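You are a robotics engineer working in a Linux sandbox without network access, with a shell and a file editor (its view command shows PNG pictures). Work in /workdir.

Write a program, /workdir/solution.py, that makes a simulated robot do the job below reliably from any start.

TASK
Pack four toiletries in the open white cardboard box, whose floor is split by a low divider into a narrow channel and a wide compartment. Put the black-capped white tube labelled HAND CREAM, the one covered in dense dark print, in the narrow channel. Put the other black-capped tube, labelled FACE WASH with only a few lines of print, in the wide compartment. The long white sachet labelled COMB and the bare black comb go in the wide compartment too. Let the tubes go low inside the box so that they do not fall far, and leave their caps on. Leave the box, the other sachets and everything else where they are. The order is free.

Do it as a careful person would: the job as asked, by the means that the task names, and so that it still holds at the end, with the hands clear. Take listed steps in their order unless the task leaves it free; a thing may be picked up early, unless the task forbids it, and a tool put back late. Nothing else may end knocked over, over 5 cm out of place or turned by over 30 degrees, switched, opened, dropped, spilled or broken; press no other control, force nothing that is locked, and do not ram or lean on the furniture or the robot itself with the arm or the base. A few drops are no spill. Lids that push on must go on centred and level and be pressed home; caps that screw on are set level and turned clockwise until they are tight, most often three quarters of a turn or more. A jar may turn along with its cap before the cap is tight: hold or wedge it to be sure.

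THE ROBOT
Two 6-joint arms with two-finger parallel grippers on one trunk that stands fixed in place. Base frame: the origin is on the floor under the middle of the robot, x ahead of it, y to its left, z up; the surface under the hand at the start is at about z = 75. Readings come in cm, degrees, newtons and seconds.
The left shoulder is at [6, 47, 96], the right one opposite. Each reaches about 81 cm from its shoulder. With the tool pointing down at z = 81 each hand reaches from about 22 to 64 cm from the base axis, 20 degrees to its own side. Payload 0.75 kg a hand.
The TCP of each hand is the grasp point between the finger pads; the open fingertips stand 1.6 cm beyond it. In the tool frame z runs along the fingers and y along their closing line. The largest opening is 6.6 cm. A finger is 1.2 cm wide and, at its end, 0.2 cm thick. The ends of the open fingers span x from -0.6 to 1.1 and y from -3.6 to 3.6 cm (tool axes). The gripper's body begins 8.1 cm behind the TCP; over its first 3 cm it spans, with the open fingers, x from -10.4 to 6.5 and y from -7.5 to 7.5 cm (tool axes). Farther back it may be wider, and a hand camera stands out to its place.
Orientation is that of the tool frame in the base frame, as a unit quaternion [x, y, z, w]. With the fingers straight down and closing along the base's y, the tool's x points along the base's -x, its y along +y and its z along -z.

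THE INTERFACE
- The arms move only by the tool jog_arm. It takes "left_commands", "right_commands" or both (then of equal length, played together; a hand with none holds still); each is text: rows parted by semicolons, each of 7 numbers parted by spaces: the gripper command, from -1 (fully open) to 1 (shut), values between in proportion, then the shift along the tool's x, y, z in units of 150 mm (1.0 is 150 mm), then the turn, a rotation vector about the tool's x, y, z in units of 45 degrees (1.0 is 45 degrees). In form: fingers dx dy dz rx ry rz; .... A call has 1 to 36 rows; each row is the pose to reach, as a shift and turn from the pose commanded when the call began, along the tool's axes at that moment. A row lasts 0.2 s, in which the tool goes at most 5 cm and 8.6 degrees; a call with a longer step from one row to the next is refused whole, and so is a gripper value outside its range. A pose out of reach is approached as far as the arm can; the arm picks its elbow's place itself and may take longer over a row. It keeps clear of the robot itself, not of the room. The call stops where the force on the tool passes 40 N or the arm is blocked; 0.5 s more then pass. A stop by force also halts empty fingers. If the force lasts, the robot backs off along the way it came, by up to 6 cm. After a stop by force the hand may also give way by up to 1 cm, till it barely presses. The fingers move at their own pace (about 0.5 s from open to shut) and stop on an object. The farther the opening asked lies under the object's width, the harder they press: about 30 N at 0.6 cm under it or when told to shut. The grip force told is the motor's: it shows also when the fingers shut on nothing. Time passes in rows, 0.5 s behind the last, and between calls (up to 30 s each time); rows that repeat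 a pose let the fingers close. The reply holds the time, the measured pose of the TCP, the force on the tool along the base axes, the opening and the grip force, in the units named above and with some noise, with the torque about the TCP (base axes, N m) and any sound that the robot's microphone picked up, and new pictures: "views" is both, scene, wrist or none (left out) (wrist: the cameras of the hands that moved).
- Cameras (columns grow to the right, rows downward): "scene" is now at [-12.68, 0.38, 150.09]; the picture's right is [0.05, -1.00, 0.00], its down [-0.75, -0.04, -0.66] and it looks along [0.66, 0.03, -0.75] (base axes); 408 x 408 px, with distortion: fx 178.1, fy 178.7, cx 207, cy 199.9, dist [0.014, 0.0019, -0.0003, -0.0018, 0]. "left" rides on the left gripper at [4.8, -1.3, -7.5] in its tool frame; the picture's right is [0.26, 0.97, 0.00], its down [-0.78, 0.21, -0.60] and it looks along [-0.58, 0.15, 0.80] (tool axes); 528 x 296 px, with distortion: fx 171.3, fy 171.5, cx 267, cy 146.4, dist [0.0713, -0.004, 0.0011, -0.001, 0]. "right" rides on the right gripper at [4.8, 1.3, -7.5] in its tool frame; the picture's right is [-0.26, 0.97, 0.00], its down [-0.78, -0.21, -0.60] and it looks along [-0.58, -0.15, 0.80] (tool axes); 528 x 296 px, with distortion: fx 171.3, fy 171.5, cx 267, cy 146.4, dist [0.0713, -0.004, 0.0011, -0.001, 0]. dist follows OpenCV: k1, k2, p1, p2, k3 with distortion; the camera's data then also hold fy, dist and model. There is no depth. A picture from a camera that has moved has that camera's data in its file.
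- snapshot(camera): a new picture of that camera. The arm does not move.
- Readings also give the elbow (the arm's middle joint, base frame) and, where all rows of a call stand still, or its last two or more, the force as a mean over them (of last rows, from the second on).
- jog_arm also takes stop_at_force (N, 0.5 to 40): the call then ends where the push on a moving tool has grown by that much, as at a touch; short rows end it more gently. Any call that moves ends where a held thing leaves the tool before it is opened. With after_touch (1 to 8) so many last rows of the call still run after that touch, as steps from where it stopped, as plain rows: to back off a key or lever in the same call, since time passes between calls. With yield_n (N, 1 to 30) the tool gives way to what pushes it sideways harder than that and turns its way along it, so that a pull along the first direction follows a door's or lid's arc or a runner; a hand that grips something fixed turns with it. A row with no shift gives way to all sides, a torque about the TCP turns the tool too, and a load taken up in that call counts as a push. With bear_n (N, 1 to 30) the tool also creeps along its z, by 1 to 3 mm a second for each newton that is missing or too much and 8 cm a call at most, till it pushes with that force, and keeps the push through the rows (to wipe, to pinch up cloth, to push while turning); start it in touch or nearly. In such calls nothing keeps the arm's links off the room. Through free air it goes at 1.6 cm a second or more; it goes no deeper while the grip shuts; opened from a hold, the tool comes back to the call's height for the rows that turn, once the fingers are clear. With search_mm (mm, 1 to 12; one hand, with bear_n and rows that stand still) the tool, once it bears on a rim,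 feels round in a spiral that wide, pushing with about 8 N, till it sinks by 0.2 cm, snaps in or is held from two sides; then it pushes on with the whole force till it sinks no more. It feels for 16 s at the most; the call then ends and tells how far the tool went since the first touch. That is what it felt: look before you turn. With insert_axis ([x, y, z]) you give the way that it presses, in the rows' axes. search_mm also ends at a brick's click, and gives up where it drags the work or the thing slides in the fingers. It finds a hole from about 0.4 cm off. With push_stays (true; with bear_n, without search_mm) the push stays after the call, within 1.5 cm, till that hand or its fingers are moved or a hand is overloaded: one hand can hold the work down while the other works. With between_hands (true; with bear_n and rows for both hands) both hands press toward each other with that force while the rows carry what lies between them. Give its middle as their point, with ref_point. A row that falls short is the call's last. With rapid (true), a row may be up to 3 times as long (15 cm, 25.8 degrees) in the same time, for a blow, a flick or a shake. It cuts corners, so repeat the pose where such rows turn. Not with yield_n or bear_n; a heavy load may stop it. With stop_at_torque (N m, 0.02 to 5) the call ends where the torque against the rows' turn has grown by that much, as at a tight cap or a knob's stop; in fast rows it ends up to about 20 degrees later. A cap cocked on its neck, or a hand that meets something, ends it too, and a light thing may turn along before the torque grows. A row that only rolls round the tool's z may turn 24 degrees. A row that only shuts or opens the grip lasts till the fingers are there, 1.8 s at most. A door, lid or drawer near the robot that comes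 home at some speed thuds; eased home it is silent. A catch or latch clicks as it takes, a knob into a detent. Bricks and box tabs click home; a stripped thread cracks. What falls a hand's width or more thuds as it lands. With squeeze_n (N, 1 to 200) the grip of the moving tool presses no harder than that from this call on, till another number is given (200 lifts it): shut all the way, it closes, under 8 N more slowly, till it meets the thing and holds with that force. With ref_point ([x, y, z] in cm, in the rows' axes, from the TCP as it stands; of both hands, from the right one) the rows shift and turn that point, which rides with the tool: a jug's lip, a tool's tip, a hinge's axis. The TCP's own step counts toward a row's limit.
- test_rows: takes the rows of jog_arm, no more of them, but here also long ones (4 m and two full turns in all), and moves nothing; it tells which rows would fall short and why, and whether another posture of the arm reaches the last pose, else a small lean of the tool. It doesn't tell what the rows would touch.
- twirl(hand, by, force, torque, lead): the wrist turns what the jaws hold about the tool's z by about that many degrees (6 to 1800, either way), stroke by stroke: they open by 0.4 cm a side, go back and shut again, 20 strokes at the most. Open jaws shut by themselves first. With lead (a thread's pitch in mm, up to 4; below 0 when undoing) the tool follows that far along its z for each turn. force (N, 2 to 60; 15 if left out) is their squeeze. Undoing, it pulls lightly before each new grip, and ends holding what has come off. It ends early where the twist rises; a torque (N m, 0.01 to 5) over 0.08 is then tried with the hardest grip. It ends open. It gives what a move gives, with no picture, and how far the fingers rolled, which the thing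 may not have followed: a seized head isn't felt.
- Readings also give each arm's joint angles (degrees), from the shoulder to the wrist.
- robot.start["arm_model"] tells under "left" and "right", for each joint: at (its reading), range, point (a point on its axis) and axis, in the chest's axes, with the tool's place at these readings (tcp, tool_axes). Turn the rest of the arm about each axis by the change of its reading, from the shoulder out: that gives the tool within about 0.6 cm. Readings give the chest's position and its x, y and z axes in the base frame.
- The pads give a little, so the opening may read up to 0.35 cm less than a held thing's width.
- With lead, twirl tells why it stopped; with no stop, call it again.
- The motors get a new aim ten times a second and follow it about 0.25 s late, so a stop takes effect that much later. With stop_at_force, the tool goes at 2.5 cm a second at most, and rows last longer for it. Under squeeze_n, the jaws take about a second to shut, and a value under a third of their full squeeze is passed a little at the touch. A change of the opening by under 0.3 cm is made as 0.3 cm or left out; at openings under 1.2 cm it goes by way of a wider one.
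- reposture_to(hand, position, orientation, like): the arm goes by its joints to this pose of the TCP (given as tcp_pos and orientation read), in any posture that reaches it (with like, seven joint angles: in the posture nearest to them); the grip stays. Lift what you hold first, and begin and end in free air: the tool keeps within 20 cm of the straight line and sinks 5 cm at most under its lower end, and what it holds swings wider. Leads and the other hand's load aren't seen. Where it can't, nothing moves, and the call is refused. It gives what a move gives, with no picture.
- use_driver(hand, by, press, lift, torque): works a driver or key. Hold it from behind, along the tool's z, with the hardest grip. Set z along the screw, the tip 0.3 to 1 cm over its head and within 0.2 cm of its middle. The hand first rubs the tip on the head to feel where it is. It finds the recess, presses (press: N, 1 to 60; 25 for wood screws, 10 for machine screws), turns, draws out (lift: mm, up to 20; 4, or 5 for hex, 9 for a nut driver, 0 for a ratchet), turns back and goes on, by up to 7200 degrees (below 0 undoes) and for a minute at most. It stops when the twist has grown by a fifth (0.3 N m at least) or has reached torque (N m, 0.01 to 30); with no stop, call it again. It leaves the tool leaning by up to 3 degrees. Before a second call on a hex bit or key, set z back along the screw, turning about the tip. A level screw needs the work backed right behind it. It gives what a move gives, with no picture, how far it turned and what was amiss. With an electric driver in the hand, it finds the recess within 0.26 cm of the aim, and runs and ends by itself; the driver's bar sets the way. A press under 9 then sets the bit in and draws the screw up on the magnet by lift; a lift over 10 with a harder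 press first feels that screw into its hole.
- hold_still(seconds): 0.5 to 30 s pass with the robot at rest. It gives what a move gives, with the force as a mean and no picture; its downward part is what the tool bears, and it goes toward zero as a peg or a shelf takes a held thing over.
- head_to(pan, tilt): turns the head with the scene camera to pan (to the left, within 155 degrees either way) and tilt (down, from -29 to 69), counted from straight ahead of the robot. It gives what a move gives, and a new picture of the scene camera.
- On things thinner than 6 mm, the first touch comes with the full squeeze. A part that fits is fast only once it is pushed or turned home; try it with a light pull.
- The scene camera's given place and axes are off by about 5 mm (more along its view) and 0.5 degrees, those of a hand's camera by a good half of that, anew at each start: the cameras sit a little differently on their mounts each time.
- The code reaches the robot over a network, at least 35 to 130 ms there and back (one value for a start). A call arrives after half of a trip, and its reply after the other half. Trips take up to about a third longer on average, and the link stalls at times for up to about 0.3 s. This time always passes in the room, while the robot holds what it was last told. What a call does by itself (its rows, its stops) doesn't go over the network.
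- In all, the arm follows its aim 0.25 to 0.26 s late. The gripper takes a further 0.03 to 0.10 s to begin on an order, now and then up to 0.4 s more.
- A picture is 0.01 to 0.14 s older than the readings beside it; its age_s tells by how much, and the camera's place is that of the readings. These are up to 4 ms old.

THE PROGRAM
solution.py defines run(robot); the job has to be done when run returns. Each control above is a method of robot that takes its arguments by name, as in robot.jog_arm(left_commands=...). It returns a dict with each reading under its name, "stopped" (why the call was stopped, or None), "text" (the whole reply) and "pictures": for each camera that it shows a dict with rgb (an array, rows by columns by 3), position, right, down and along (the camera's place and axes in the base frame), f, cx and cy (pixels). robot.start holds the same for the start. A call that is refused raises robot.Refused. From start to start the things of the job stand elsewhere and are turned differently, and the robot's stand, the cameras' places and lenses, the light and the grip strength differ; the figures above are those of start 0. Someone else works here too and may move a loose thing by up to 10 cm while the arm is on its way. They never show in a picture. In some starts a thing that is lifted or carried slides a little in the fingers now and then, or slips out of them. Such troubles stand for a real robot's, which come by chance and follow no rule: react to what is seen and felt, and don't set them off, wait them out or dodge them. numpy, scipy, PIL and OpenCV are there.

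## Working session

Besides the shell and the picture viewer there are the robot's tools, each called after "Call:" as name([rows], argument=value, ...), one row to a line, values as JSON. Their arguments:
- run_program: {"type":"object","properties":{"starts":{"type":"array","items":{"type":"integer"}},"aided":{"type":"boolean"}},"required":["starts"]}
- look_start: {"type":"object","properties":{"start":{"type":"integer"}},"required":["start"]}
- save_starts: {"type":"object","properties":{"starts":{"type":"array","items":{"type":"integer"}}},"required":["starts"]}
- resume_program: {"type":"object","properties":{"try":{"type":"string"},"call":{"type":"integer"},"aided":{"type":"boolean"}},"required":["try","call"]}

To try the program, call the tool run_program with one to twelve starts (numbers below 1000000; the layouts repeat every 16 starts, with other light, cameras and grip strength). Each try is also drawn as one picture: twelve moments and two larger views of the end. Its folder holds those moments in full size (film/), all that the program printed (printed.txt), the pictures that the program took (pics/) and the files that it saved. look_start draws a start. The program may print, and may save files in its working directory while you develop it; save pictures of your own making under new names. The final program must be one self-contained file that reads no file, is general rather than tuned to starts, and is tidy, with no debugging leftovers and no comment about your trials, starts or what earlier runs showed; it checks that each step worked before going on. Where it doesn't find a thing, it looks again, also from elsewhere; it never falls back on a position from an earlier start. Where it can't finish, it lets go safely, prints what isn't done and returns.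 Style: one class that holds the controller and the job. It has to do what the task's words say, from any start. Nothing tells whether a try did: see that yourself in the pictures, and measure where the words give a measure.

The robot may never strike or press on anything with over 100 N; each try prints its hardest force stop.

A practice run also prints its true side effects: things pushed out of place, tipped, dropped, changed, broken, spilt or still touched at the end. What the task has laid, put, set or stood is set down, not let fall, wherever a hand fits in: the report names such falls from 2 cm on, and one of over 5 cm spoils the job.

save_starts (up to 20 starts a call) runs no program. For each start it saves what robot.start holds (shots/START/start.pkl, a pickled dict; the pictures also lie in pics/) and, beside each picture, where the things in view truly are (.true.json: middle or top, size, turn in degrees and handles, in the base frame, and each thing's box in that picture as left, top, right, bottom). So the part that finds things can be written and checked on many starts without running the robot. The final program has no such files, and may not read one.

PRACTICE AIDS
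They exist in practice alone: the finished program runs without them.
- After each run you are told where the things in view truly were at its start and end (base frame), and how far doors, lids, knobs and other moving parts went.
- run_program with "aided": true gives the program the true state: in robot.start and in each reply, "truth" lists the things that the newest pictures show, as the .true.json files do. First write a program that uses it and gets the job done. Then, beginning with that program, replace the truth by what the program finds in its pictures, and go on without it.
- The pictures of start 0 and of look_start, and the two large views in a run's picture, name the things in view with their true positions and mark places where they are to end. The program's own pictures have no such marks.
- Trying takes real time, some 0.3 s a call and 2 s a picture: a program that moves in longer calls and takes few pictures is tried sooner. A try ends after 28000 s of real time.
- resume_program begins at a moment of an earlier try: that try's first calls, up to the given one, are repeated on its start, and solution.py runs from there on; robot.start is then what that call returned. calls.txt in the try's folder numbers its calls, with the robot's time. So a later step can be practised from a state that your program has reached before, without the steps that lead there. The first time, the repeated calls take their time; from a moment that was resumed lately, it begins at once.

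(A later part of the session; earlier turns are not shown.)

View /workdir/pics/m.png

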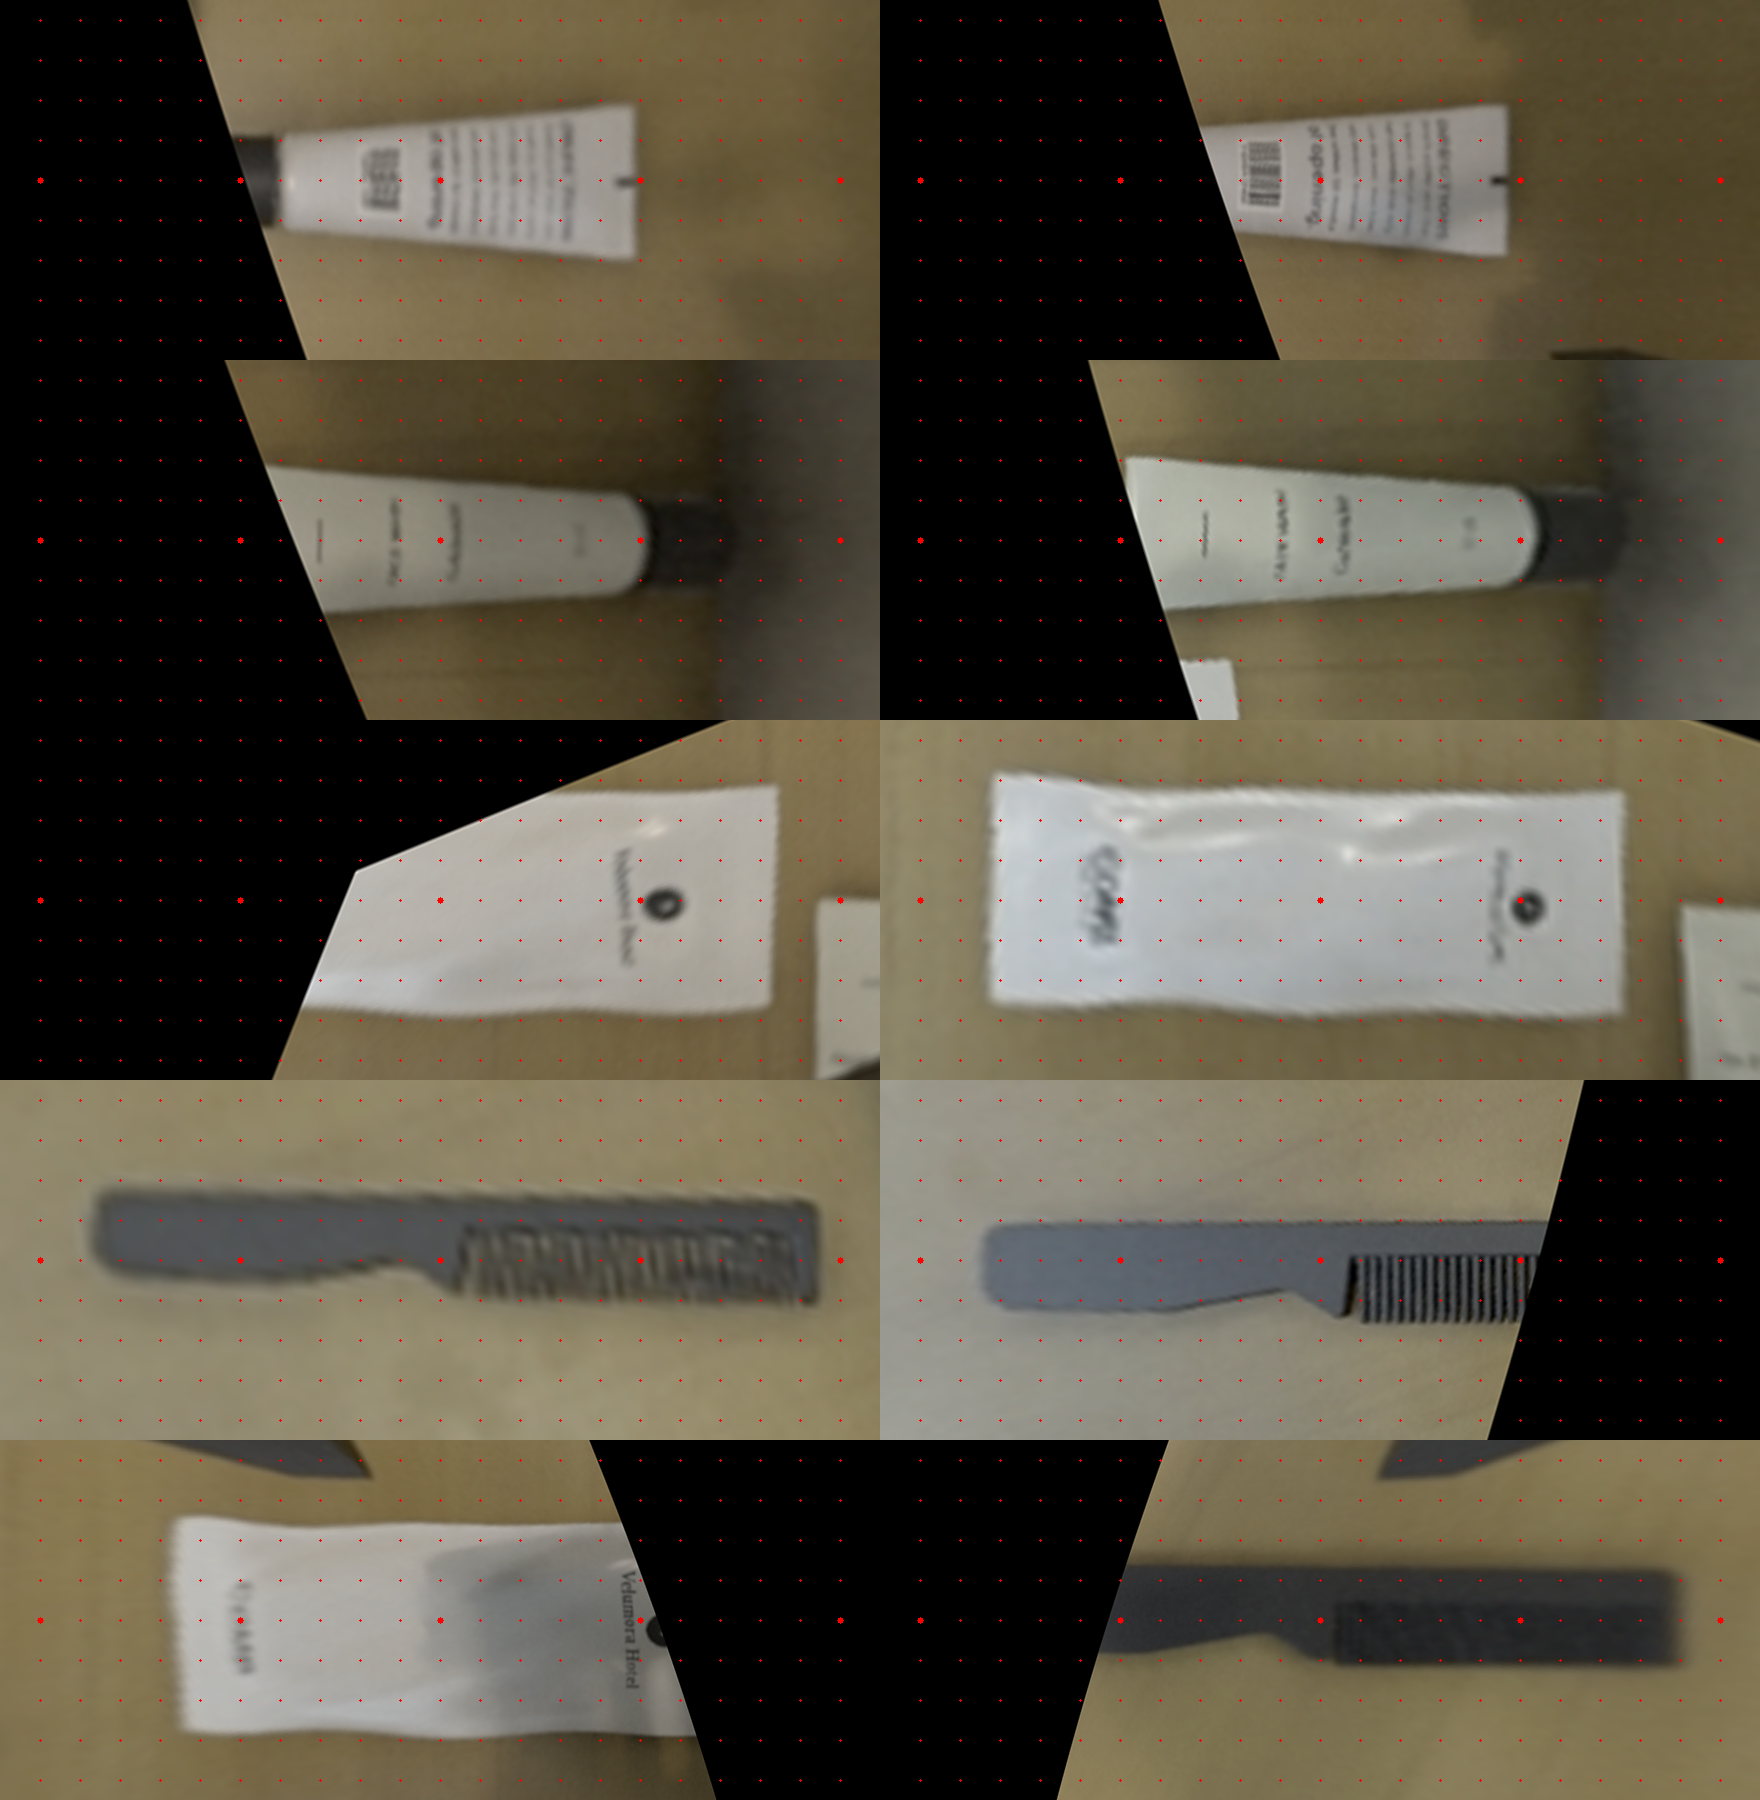

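```bash
cd /workdir && ls -R . | grep -v '^./shots' | head -80 && cat src/a_geom.py
```

```text
.:
dev
pics
runs
shots
solution.py
src
start0

./dev:
b1.py
base.py
collect1.py
f1.py
f2.py
g1.py
j1.py
mont.py
o1.py
opt1.py
t1.pkl
t1.py
t2.py
vis.py

./pics:
m.png
m2.png
t0.png
t4.png
t7.png
t9.png

./runs:
002_start0
003_start8
004_start0
004_start4
004_start7
004_start9
005_start0
005_start4
005_start7
005_start9

./runs/002_start0:
calls.txt
film
film.png
log.pkl
pics
printed.txt
solution.py

./runs/002_start0/film:
00_0s.png
01_3s.png
02_4s.png
03_8s.png
04_9s.png
05_10s.png
06_13s.png
07_14s.png
08_17s.png
09_27s.png
10_28s.png
11_28s.png

./runs/002_start0/pics:
000_left.json
000_left.png
000_right.json
000_right.png
000_scene.json
000_scene.png
001_left.json
001_left.png
001_right.json
001_right.png
001_scene.json
import itertools

import cv2
import numpy as np
from scipy import ndimage
from scipy.spatial.transform import Rotation

TABLE_Z = 75.0
DOWN = np.diag([-1.0, 1.0, -1.0])
SIDE = {"left": 1, "right": -1}

# The box: x away from the robot, y to the left, origin under its middle.
BOX_OUT = np.array([11.7, 15.7])
BOX_IN = np.array([11.1, 15.1])
RIM = 15.0
FLOOR = 0.3
DIVIDER = ((-11.1, 4.3, FLOOR), (11.1, 8.15, 2.55))
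BLOCKS = (DIVIDER,
          ((-11.1, 11.9, FLOOR), (-2.3, 15.1, 2.6)),
          ((3.8, 11.9, FLOOR), (11.1, 15.1, 2.6)),
          ((-11.1, -15.1, FLOOR), (11.1, -10.6, 2.3)))
WALLS = (((-11.7, -15.7, 0), (-11.1, 15.7, RIM)), ((11.1, -15.7, 0), (11.7, 15.7, RIM)),
         ((-11.7, -15.7, 0), (11.7, -15.1, RIM)), ((-11.7, 15.1, 0), (11.7, 15.7, RIM)))


# ---------------------------------------------------------------- poses

def turn(axes, angles):
    return Rotation.from_euler(axes, angles, degrees=True).as_matrix()


def pose(position=(0, 0, 0), rotation=np.eye(3)):
    """4 x 4 transform, or a stack of them."""
    position, rotation = np.asarray(position, float), np.asarray(rotation, float)
    out = np.zeros(np.broadcast_shapes(position.shape[:-1], rotation.shape[:-2]) + (4, 4))
    out[..., :3, :3], out[..., :3, 3], out[..., 3, 3] = rotation, position, 1
    return out


def flat_pose(x, y, yaw, z=TABLE_Z):
    return pose((x, y, z), turn("z", yaw))


def inv(t):
    return np.linalg.inv(t)


def apply(t, points):
    return np.asarray(points, float) @ np.swapaxes(t[..., :3, :3], -1, -2) + t[..., None, :3, 3]


def nudged(t, x):
    """Pose t shifted by x[:3] and turned about its own origin by x[3:], in the outer axes."""
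    return pose(t[:3, 3] + x[:3], Rotation.from_rotvec(x[3:6], degrees=True).as_matrix() @ t[:3, :3])


def difference(a, b):
    """The x for which nudged(b, x) is a."""
    spin = Rotation.from_matrix(a[:3, :3] @ b[:3, :3].T).as_rotvec(degrees=True)
    return np.r_[a[:3, 3] - b[:3, 3], spin]


def yaw_of(t):
    return np.degrees(np.arctan2(t[1, 0], t[0, 0]))


def along(a, b, step):
    return np.linspace(a, b, max(2, int(np.ceil(np.linalg.norm(np.subtract(a, b)) / step)) + 1))


# ---------------------------------------------------------------- pictures

def camera_pose(picture):
    axes = np.array([picture["right"], picture["down"], picture["along"]], float).T
    return pose(picture["position"], Rotation.from_matrix(axes).as_matrix())


def project(picture, points):
    """Pixels of points given in the camera's frame, and which of them are in view."""
    depth = np.maximum(points[..., 2], 1e-3)
    x, y = np.clip(points[..., 0] / depth, -2.5, 2.5), np.clip(points[..., 1] / depth, -2.5, 2.5)
    k1, k2, p1, p2, k3 = picture["dist"]
    r2 = np.minimum(x * x + y * y, 4)
    k = 1 + r2 * (k1 + r2 * (k2 + r2 * k3))
    u = picture["cx"] + picture["f"] * (x * k + 2 * p1 * x * y + p2 * (r2 + 2 * x * x))
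    v = picture["cy"] + picture["fy"] * (y * k + p1 * (r2 + 2 * y * y) + 2 * p2 * x * y)
    rows, cols = picture["rgb"].shape[:2]
    return np.stack([u, v], -1), (depth > 0.5) & (u > 1) & (u < cols - 2) & (v > 1) & (v < rows - 2)


def sample(image, uv):
    uv = uv.astype(np.float32).reshape(uv.shape[0], -1, 2)
    return cv2.remap(image, uv[..., 0], uv[..., 1], cv2.INTER_LINEAR, borderMode=cv2.BORDER_REPLICATE)


def channels(picture):
    """Log brightness in blue, where white stands out from wood, and in red, where black does."""
    rgb = cv2.GaussianBlur(picture["rgb"].astype(np.float32), (0, 0), 0.7)
    return np.log(rgb[..., 2] + 20), np.log(rgb[..., 0] + 20)


def edge_points(segments, step):
    """Rows of point, tangent, way to the brighter side, channel, and whether that side is known."""
    rows = []
    for a, b, bright, channel, known in segments:
        tangent = np.subtract(b, a) / np.linalg.norm(np.subtract(b, a))
        line = along(a, b, step)
        rows += [np.r_[p, tangent, bright, channel, known] for p in (line[1:] + line[:-1]) / 2]
    return np.array(rows)


def hidden(points, eye, solids):
    """Which points the axis-parallel solids hide from the eye."""
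    ray = eye - points
    ray = np.where(np.abs(ray) < 1e-9, 1e-9, ray)
    out = np.zeros(len(points), bool)
    for low, high in solids:
        a, b = (np.add(low, 0.03) - points) / ray, (np.subtract(high, 0.03) - points) / ray
        enter, leave = np.minimum(a, b).max(1), np.maximum(a, b).min(1)
        out |= (enter < leave) & (leave > 0) & (enter < 1)
    return out


def linearise(picture, edges, to_camera, x, blocked):
    """Pixels, normals and normal flow per parameter of those edge points that can be seen."""
    here = to_camera(x)
    uv, seen = project(picture, apply(here, edges[:, :3]))
    tangent = project(picture, apply(here, edges[:, :3] + 0.05 * edges[:, 3:6]))[0] - uv
    length = np.linalg.norm(tangent, axis=1)
    tangent /= length[:, None] + 1e-9
    normal = tangent[:, ::-1] * [1, -1]
    side = project(picture, apply(here, edges[:, :3] + 0.05 * edges[:, 6:9]))[0] - uv
    normal *= np.where((side * normal).sum(1) < 0, -1, 1)[:, None]
    flow = np.stack([((project(picture, apply(to_camera(x + 0.01 * e), edges[:, :3]))[0] - uv) * normal).sum(1)
                     for e in np.eye(len(x))], 1) / 0.01
    seen &= length > 0.02
    seen &= sample(blocked, uv)[:, 0] < 0.5
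    return edges[seen], uv[seen], tangent[seen], normal[seen], flow[seen]


def edge_strength(planes, blocked, edges, uv, tangent, normal, reach):
    """Contrast of the wanted kind at each pixel's step along every point's normal."""
    steps = np.arange(-reach - 1, reach + 2)
    line = uv[:, None] + steps[None, :, None] * normal[:, None]
    profiles = [sum(sample(plane, line + k * tangent[:, None]) for k in (-2, -1, 0, 1, 2)) / 5 for plane in planes]
    profile = np.where(edges[:, 9:10] > 0, profiles[1], profiles[0])
    slope = (profile[:, 2:] - profile[:, :-2]) / 2
    slope = np.where(edges[:, 10:11] > 0, np.maximum(slope, 0), np.abs(slope))
    return slope * (sample(blocked, line[:, 1:-1]) < 0.5)


def register(picture, model, to_camera, sigma, blocked=None, search=40):
    """Fit model edges to a picture.

    to_camera(x) takes the model into the camera's frame, sigma is the prior spread of x about
    zero and model(eye) gives the edge points. Returns x, its information matrix and the share of
    the points that lie on an edge.
    """
    sigma = np.asarray(sigma, float)
    planes = channels(picture)
    blocked = np.zeros(planes[0].shape, np.float32) if blocked is None else blocked
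    rng = np.random.default_rng(0)
    x = np.zeros(len(sigma))
    prior = np.diag(sigma ** -2)

    def visible(x):
        return linearise(picture, model(inv(to_camera(x))[:3, 3]), to_camera, x, blocked)

    for reach, spread in ((search, 1.0), (search // 3, 0.4)) if search else ():
        edges, uv, tangent, normal, flow = visible(x)
        if len(edges) < 12:
            return x, prior, 0.0
        table = np.tanh(edge_strength(planes, blocked, edges, uv, tangent, normal, reach) / 0.03)
        table -= ndimage.uniform_filter1d(table, 15, axis=1)
        trials = rng.normal(size=(3000, len(x))) * sigma * spread
        for blur in reach * np.array([0.1, 0.08, 0.06, 0.045, 0.03, 0.02]):
            soft = ndimage.gaussian_filter1d(table, max(blur, 0.7), axis=1) * max(blur, 1)
            soft[:, [0, -1]] = 0
            index = np.clip(np.rint(trials @ flow.T).astype(int) + reach, 0, 2 * reach)
            score = soft[np.arange(len(edges)), index].mean(1) - 0.004 * (((x + trials) / sigma) ** 2).sum(1)
            elite = trials[np.argsort(-score)[:60]]
            scatter = np.linalg.cholesky(np.linalg.inv(flow.T @ flow / len(flow) / (1.5 * blur) ** 2
                                                       + prior / (0.4 * spread) ** 2))
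            trials = np.vstack([elite, np.repeat(elite, 40, 0) + rng.normal(size=(2400, len(x))) @ scatter.T])
        x = x + elite[0]

    for reach in (5, 4, 3, 3, 3):
        edges, uv, tangent, normal, flow = visible(x)
        if len(edges) < 12:
            return x, prior, 0.0
        table = edge_strength(planes, blocked, edges, uv, tangent, normal, reach)
        steps = np.arange(-reach, reach + 1)
        peak = np.argmax(table * np.exp(-0.5 * (steps / reach) ** 2), 1).clip(1, 2 * reach - 1)
        before, top, after = (table[np.arange(len(peak)), peak + k] for k in (-1, 0, 1))
        offset = steps[peak] + np.clip(0.5 * (after - before) / np.maximum(2 * top - before - after, 1e-6), -1, 1)
        found = (top > 0.01) & (top >= before) & (top >= after)
        step = np.zeros(len(x))
        for _ in range(4):
            miss = offset - flow @ step
            weight = found * np.tanh(top / 0.04) / (1 + miss ** 2) / 6
            information = flow.T @ (flow * weight[:, None]) + prior
            step = np.linalg.solve(information, flow.T @ (weight * offset) - prior @ x)
        x = x + step
    return x, information, float(np.mean(found & (np.abs(miss) < 1.5)))


def box_segments():
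    """The edges of the box, each with the way to its brighter side where that is known."""
    out = []
    corners = np.array([(1, 1), (-1, 1), (-1, -1), (1, -1)])
    for a, b in zip(corners, np.roll(corners, -1, 0)):
        outward = np.r_[(a + b) / 2, 0]
        out.append((np.r_[a * BOX_OUT, RIM], np.r_[b * BOX_OUT, RIM], -outward, 0, 1))
        out.append((np.r_[a * BOX_IN, RIM], np.r_[b * BOX_IN, RIM], outward, 0, 1))
        out.append((np.r_[a * BOX_OUT, 0], np.r_[b * BOX_OUT, 0], (0, 0, 1), 0, 1))
        out.append((np.r_[a * BOX_OUT, 0], np.r_[a * BOX_OUT, RIM], -outward, 0, 0))
        out.append((np.r_[a * BOX_IN, 2.6], np.r_[a * BOX_IN, RIM], outward, 0, 0))
    for (x0, y0, _), (x1, y1, z) in BLOCKS:
        for y, way in ((y0, 1), (y1, -1)):
            if abs(y) < BOX_IN[1]:
                out.append(((x0, y, z), (x1, y, z), (0, way, 0), 0, 1))
        for x, way in ((x0, 1), (x1, -1)):
            out.append(((x, y0, z), (x, y1, z), (way, 0, 0), 0, 1))
    return out


BOX_EDGES = edge_points(box_segments(), 0.7)


def box_model(eye):
    return BOX_EDGES[~hidden(BOX_EDGES[:, :3], eye, WALLS + BLOCKS)]


def finger_edges(gap):
    """The outline of the fingertips in the tool's frame, as a hand's camera sees it."""
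    half, out = gap / 2, []
    for s in (-1, 1):
        out.append(((-0.1, s * half, 1.6), (-2.06, s * (half + 0.6), -3), (-1, -s, 0), 1, 1))
        out.append(((-0.1, s * half, 1.6), (0.84, s * half, 1.6), (0, -s, 0.5), 1, 1))
        out.append(((0.84, s * (half + 0.25), 1.6), (1.49, s * (half + 1.52), -1.5), (1, 0, 0.3), 1, 1))
    return edge_points(out, 0.15)


def finger_slices(gap, side):
    """Corners of a finger's cross-sections from its tip to the rail: z, x from and to, y from and to."""
    slices = ((1.6, -0.3, 0.85, 0, 0.25), (-3, -2.1, 1.85, 0.4, 2.2), (-4.1, -2.5, 2.9, 0.5, 2.6),
              (-5.2, -2.8, 3.25, 0.6, 2.8), (-6, -2.4, 2.6, 0.7, 2.8), (-7.5, -1.7, 2.2, 0.7, 2.8))
    return np.array([[(x, side * (gap / 2 + y), z) for x, y in ((x0, y0), (x1, y0), (x1, y1), (x0, y1))]
                     for z, x0, x1, y0, y1 in slices])


def silhouette(picture, to_camera, solids, grow):
    """Mask of convex solids, each given by its corners."""
    mask = np.zeros(picture["rgb"].shape[:2], np.uint8)
    for corners in solids:
        a, b = np.triu_indices(len(corners), 1)
        points = apply(to_camera, np.linspace(corners[a], corners[b], 12).reshape(-1, 3))
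        points = points[points[:, 2] > 0.4 * np.abs(points[:, :2]).max(1)]
        if len(points) > 2:
            cv2.fillConvexPoly(mask, cv2.convexHull(np.rint(project(picture, points)[0]).astype(np.int32)), 1)
    return cv2.dilate(mask, np.ones((2 * grow + 1, 2 * grow + 1), np.uint8)).astype(np.float32)


def finger_mask(picture, mount, gap):
    parts = [slices[i:i + 2].reshape(-1, 3) for slices in (finger_slices(gap, 1), finger_slices(gap, -1))
             for i in range(len(slices) - 1)]
    return silhouette(picture, inv(mount), parts, 4)
```

```bash
cd /workdir && cat dev/base.py && cat dev/collect1.py | head -150 && cat dev/opt1.py
```

```text
import numpy as np, pickle, cv2
from scipy.spatial.transform import Rotation as Rot

DOWN = np.diag([-1.,1,-1])
def rz(a): return Rot.from_euler('z',a,degrees=True).as_matrix()
def rx(a): return Rot.from_euler('x',a,degrees=True).as_matrix()
def ry(a): return Rot.from_euler('y',a,degrees=True).as_matrix()
def rv(v): return Rot.from_rotvec(np.asarray(v,float),degrees=True).as_matrix()
def ik(h,p,R):
    s=1 if h=='left' else -1
    w=np.asarray(p)-19.98*R[:,2]-[6,47*s,96]
    d=np.linalg.norm(w); phi=np.degrees(np.arctan2(w[1],w[0]))
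    a,b=30.585,30.
    if d>60.4: return None
    el=np.degrees(np.arctan2(w[2],np.hypot(w[0],w[1])))
    A=np.degrees(np.arccos((a*a+d*d-b*b)/(2*a*d))); E=np.degrees(np.arccos((a*a+b*b-d*d)/(2*a*b)))
    q2=90-11.227-el-A; q4=11.227+180-E
    M=(rz(phi)@ry(q2+q4-90)).T@R@np.array([[0,0,-1],[0,1,0],[1,0,0.]])
    q5,q6,q7=Rot.from_matrix(M).as_euler('XYX',degrees=True)
    return np.array([-s*phi,q2,0,q4,-s*q5,q6,-s*q7])
def ok(h,p,R):
    q=ik(h,p,R)
    return q is not None and q[3]>20 and q[1]<68 and abs(q[4])<100 and q[5]<123 and abs(q[6])<172

class Ctl:
    def __init__(s, robot):
        s.r=robot; s.last=robot.start; s.log=[('start',robot.start)]
        s.cmd={h:s.pose(h) for h in ('left','right')}
        s.grip={'left':-1,'right':-1}
    def pose(s,h):
        return np.array(s.last[h+'_tcp_pos'],float), Rot.from_quat(s.last[h+'_orientation']).as_matrix()
    def call(s,name,**k):
        r=getattr(s.r,name)(**k); s.last={**s.last,**r}; s.log.append((name,k,{**s.last,'cmd':dict(s.cmd)})); return s.last
    def rows(s,h,p,R,n,g):
        p0,R0=s.cmd[h]
        d=R0.T@(np.asarray(p,float)-p0); w=Rot.from_matrix(R0.T@R).as_rotvec(degrees=True)
        return ';'.join(' '.join('%.5f'%v for v in [g,*(d*i/n/15),*(w*i/n/45)]) for i in range(1,n+1))
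    def move(s,goals,step=3.0,**k):
        n=1
        for h,(p,R) in goals.items():
            p0,R0=s.cmd[h]
            n=max(n,int(np.ceil(np.linalg.norm(np.asarray(p)-p0)/step)),int(np.ceil(np.degrees(Rot.from_matrix(R0.T@R).magnitude())/7)))
        a={h+'_commands':s.rows(h,p,R,n,s.grip[h]) for h,(p,R) in goals.items()}
        for h,(p,R) in goals.items(): s.cmd[h]=(np.asarray(p,float),R)
        r=s.call('jog_arm',**a,**k)
        for h,(p,R) in goals.items():
            pm,Rm=s.pose(h)
            print(h,'goal',np.round(p,2),'err',np.round(pm-p,2),'rot',np.round(Rot.from_matrix(Rm@R.T).as_rotvec(degrees=True),1),'F',r[h+'_force'],'q',r[h+'_joint angles'],'gap',r[h+'_finger_gap'],r['stopped'],'OUT' if 'out of reach' in r['text'] else '')
        return r
    def save(s): pickle.dump(s.log,open('log.pkl','wb'))
import numpy as np, pickle, cv2
from scipy.spatial.transform import Rotation as Rot

DOWN = np.diag([-1.,1,-1])
def rz(a): return Rot.from_euler('z',a,degrees=True).as_matrix()
def rx(a): return Rot.from_euler('x',a,degrees=True).as_matrix()
def ry(a): return Rot.from_euler('y',a,degrees=True).as_matrix()
def rv(v): return Rot.from_rotvec(np.asarray(v,float),degrees=True).as_matrix()
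def ik(h,p,R):
    s=1 if h=='left' else -1
    w=np.asarray(p)-19.98*R[:,2]-[6,47*s,96]
    d=np.linalg.norm(w); phi=np.degrees(np.arctan2(w[1],w[0]))
    a,b=30.585,30.
    if d>60.4: return None
    el=np.degrees(np.arctan2(w[2],np.hypot(w[0],w[1])))
    A=np.degrees(np.arccos((a*a+d*d-b*b)/(2*a*d))); E=np.degrees(np.arccos((a*a+b*b-d*d)/(2*a*b)))
    q2=90-11.227-el-A; q4=11.227+180-E
    M=(rz(phi)@ry(q2+q4-90)).T@R@np.array([[0,0,-1],[0,1,0],[1,0,0.]])
    q5,q6,q7=Rot.from_matrix(M).as_euler('XYX',degrees=True)
    return np.array([-s*phi,q2,0,q4,-s*q5,q6,-s*q7])
def ok(h,p,R):
    q=ik(h,p,R)
    return q is not None and q[3]>20 and q[1]<68 and abs(q[4])<100 and q[5]<123 and abs(q[6])<172

class Ctl:
    def __init__(s, robot):
        s.r=robot; s.last=robot.start; s.log=[('start',robot.start)]
        s.cmd={h:s.pose(h) for h in ('left','right')}
        s.grip={'left':-1,'right':-1}
    def pose(s,h):
        return np.array(s.last[h+'_tcp_pos'],float), Rot.from_quat(s.last[h+'_orientation']).as_matrix()
    def call(s,name,**k):
        r=getattr(s.r,name)(**k); s.last={**s.last,**r}; s.log.append((name,k,{**s.last,'cmd':dict(s.cmd)})); return s.last
    def rows(s,h,p,R,n,g):
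        p0,R0=s.cmd[h]
        d=R0.T@(np.asarray(p,float)-p0); w=Rot.from_matrix(R0.T@R).as_rotvec(degrees=True)
        return ';'.join(' '.join('%.5f'%v for v in [g,*(d*i/n/15),*(w*i/n/45)]) for i in range(1,n+1))
    def move(s,goals,step=3.0,**k):
        n=1
        for h,(p,R) in goals.items():
            p0,R0=s.cmd[h]
            n=max(n,int(np.ceil(np.linalg.norm(np.asarray(p)-p0)/step)),int(np.ceil(np.degrees(Rot.from_matrix(R0.T@R).magnitude())/7)))
        a={h+'_commands':s.rows(h,p,R,n,s.grip[h]) for h,(p,R) in goals.items()}
        for h,(p,R) in goals.items(): s.cmd[h]=(np.asarray(p,float),R)
        r=s.call('jog_arm',**a,**k)
        for h,(p,R) in goals.items():
            pm,Rm=s.pose(h)
            print(h,'goal',np.round(p,2),'err',np.round(pm-p,2),'rot',np.round(Rot.from_matrix(Rm@R.T).as_rotvec(degrees=True),1),'F',r[h+'_force'],'q',r[h+'_joint angles'],'gap',r[h+'_finger_gap'],r['stopped'],'OUT' if 'out of reach' in r['text'] else '')
        return r
    def save(s): pickle.dump(s.log,open('log.pkl','wb'))

def run(robot):
    c=Ctl(robot)
    try:
        c.move({'left':([27,45,105],DOWN),'right':([27,-45,105],DOWN)})
        r=c.call('head_to',pan=2,tilt=50)
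        T={t['name']:t for t in r['truth']}
        b=np.array(T['face wash tube']['centre'])+[19.25,-4.1,0]; b[2]=75
        def go(h,p,R,views='wrist',gap=None):
            if gap is not None: c.grip[h]=1-gap/3.3
            if not ok(h,p,R): print('skip',h,p); return
            c.move({h:(np.array(p,float),R)},views=views)
        hc=np.array(T['hand cream tube']['centre']); fw=np.array(T['face wash tube']['centre']); sa=np.array(T['comb sachet']['centre']); cb=np.array(T['comb']['centre'])
        go('left',hc+[2,0,14],DOWN)
        go('left',hc+[2,0,7],ry(-10)@DOWN)
        go('left',hc+[3,0,4],ry(-10)@DOWN)
        go('left',hc+[3,0,14],ry(-10)@DOWN,'none')
        go('left',fw+[-3,0,14],ry(-25)@DOWN)
        go('left',fw+[-1,0,5],ry(-28)@DOWN)
        go('left',fw+[-5,0,16],ry(-28)@DOWN,'none')
        go('left',sa+[0,4,14],rz(-90)@ry(-25)@DOWN)
        go('left',sa+[0,2,8],rz(-90)@ry(-25)@DOWN)
        go('left',sa+[0,0.5,3.5],rz(-90)@ry(-25)@DOWN)
        go('left',sa+[0,4,24],rz(-90)@ry(-25)@DOWN,'none')
        go('left',b+[-14,10,24],ry(-30)@DOWN,gap=3)
        go('left',b+[-6,10,24],ry(-35)@DOWN)
        go('left',b+[-2,10,21],rx(15)@ry(-40)@DOWN)
        go('left',b+[-1,9,17],rx(20)@ry(-35)@DOWN)
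        go('left',b+[-1,9,14],rx(15)@ry(-35)@DOWN)
        go('left',b+[-3,7,19],ry(-35)@DOWN)
        go('left',b+[-2,2,19],rz(-20)@ry(-40)@DOWN)
        go('left',b+[-1,1,14],rz(-20)@ry(-38)@DOWN)
        go('left',b+[-5,4,24],rz(-20)@ry(-40)@DOWN)
        go('left',[27,45,105],DOWN,'none')
        yaw=(T['comb']['yaw']+90+90)%180-90
        if yaw<-45: yaw+=180
        R=rz(yaw)@ry(-20)@DOWN
        go('right',cb*[1,1,0]+[-4,-3,100],R)
        go('right',cb+[0,0,17]-R[:,2]*2,R)
        if cb[0]<40 and cb[1]<-15:
            go('right',cb-R[:,2]*9,R)
            go('right',cb-R[:,2]*4,R)
        go('right',cb*[1,1,0]+[-4,-3,100],R,'none')
        go('right',b+[-14,-14,24],rz(20)@ry(-35)@DOWN,gap=3)
        go('right',b+[-6,-8,22],rz(25)@ry(-45)@DOWN)
        go('right',b+[-1,-6,19],rz(25)@ry(-45)@DOWN)
    finally:
        c.save()
import numpy as np, itertools, sys
from scipy.spatial.transform import Rotation as Rot
from scipy.optimize import differential_evolution
def seg(a,b,d=0.6):
    n=max(2,int(np.ceil(np.linalg.norm(np.subtract(a,b))/d))+1); return np.linspace(a,b,n)
def boxpts(lo,hi):
    V=np.array(list(itertools.product(*zip(lo,hi))),float)
    return np.vstack([seg(V[i],V[j]) for i in range(8) for j in range(i) if bin(i^j).count('1')==1])
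def hand(side,gap):
    P=[boxpts((-1.7,-7.5,-10.4),(2.2,7.5,-7.5)),boxpts((4.5,-side*1.3-.9,-9.4),(6.5,-side*1.3+.9,-7.3)),
       boxpts((-3.4,-2.6,-17.5),(2,2.6,-10)),boxpts((-3,-3,-23),(3,3,-17))]
    for y in (-3,3): P+= [seg((-10.4,y,-9.9),(-6,y,-12)),seg((-6,y,-12),(-3.4,y,-12)),seg((-10.4,y,-9.9),(-11,y,-12.7))]
    P+=[seg((-10.4,-3,-9.9),(-10.4,3,-9.9))]
    for s in (-1,1):
        g=gap/2
        for x0,x1 in ((-.35,-2.8),(.85,3.3)):
            P+=[seg((x0,s*(g+.2),1.6),(x1,s*(g+2.9),-5)),seg((x1,s*(g+2.9),-5),(x1*.7,s*(g+2.9),-7.5)),seg((x0,s*g,1.6),(x1,s*(g+.8),-5))]
    return np.vstack(P)
def clear(P):  # box frame, z from table
    u,v,z=P[...,0],P[...,1],P[...,2]
    ins=np.minimum(11.1-abs(u),15.1-abs(v)); upp=z-15
    w=np.where((ins>0)&(upp>0),np.hypot(ins,upp),np.maximum(ins,upp))
    return w.min(-1)
def floor(P):
    u,v,z=P[...,0],P[...,1],P[...,2]
    d=np.maximum(z-2.55,abs(v-6.2)-1.95); l=np.maximum(z-2.6,11.8-v); r=np.maximum(z-2.3,v+10.4)
    return np.minimum(np.minimum(d,l),np.minimum(r,z-.3)).min(-1)
B=Rot.from_euler('z',-3,degrees=True).as_matrix()
H=hand(1,3.2)
def model(x,flip,end):
    u,lift,phi,roll,beta,s=x   # tube far end at u, height lift; inclination phi; a points from held end to free end
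    n=len(u)
    Rt=Rot.from_euler('YX',np.c_[phi,roll],degrees=True).as_matrix()  # x axis forward & down by phi
    a=Rt[:,:,0]
    L=11.15
    rfree=0.4 if end=='cap' else 1.2
    rheld=1.2 if end=='cap' else 0.4
    # end: the near (robot side) end
    near_z=0.3+rheld; far_z=0.3+rfree
    zfar=np.maximum(far_z,near_z-L*np.sin(np.radians(phi)))+lift
    far=np.c_[u,np.full(n,9.9),zfar]
    g=far-a*(L-s)[:,None]
    com=far-a*(L-(4.8 if end=='cap' else L-4.8))
    Rg=Rt@Rot.from_euler('y',-beta,degrees=True).as_matrix()@np.diag([-1,1,-1] if not flip else [1,-1,-1])
    tcp=g-Rg[:,:,2]*0.8
    return tcp,Rg,com,far-a*L
def cost(x,box,flip,end,m,det=False):
    tcp,Rg,com,near=model(x,flip,end)
    P=np.einsum('nij,kj->nki',Rg,H)+tcp[:,None]
    w=(tcp-20*Rg[:,:,2])@B.T+[box[0],box[1],75]
    reach=np.linalg.norm(w-[6,47,96],axis=1)
    c=clear(P); f=floor(P)
    if det: return dict(drop=com[0,2]-1.3,clear=c[0],floor=f[0],reach=reach[0],tcp=tcp[0],z=Rg[0,:,2])
    return com[:,2]+10*(np.maximum(0,m-c)+np.maximum(0,reach-59.7)+np.maximum(0,0.1-f)+np.maximum(0,-10-near[:,0]))
if __name__=='__main__':
  np.set_printoptions(precision=1,suppress=True)
  for box in [(56.2,10),(56.2,5),(61.3,15),(61.3,10),(56.2,0),(66.2,15),(61.3,5),(56.2,-5),(61.3,0)]:
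    for flip in (0,1):
      for end in ('cap','crimp'):
        best=None
        for sd in range(2):
          r=differential_evolution(cost,[(-8,10.3),(0,3),(-70,80),(-40,50),(-45,45),(1.0,10)],args=(box,flip,end,0.8),vectorized=True,updating='deferred',seed=sd,popsize=15,maxiter=120,polish=False,tol=1e-4)
          if best is None or r.fun<best.fun: best=r
        d=cost(best.x[:,None],box,flip,end,0,True)
        print(box,flip,end,best.x,' '.join(f'{k}={np.round(v,2)}' for k,v in d.items()),flush=True)
```

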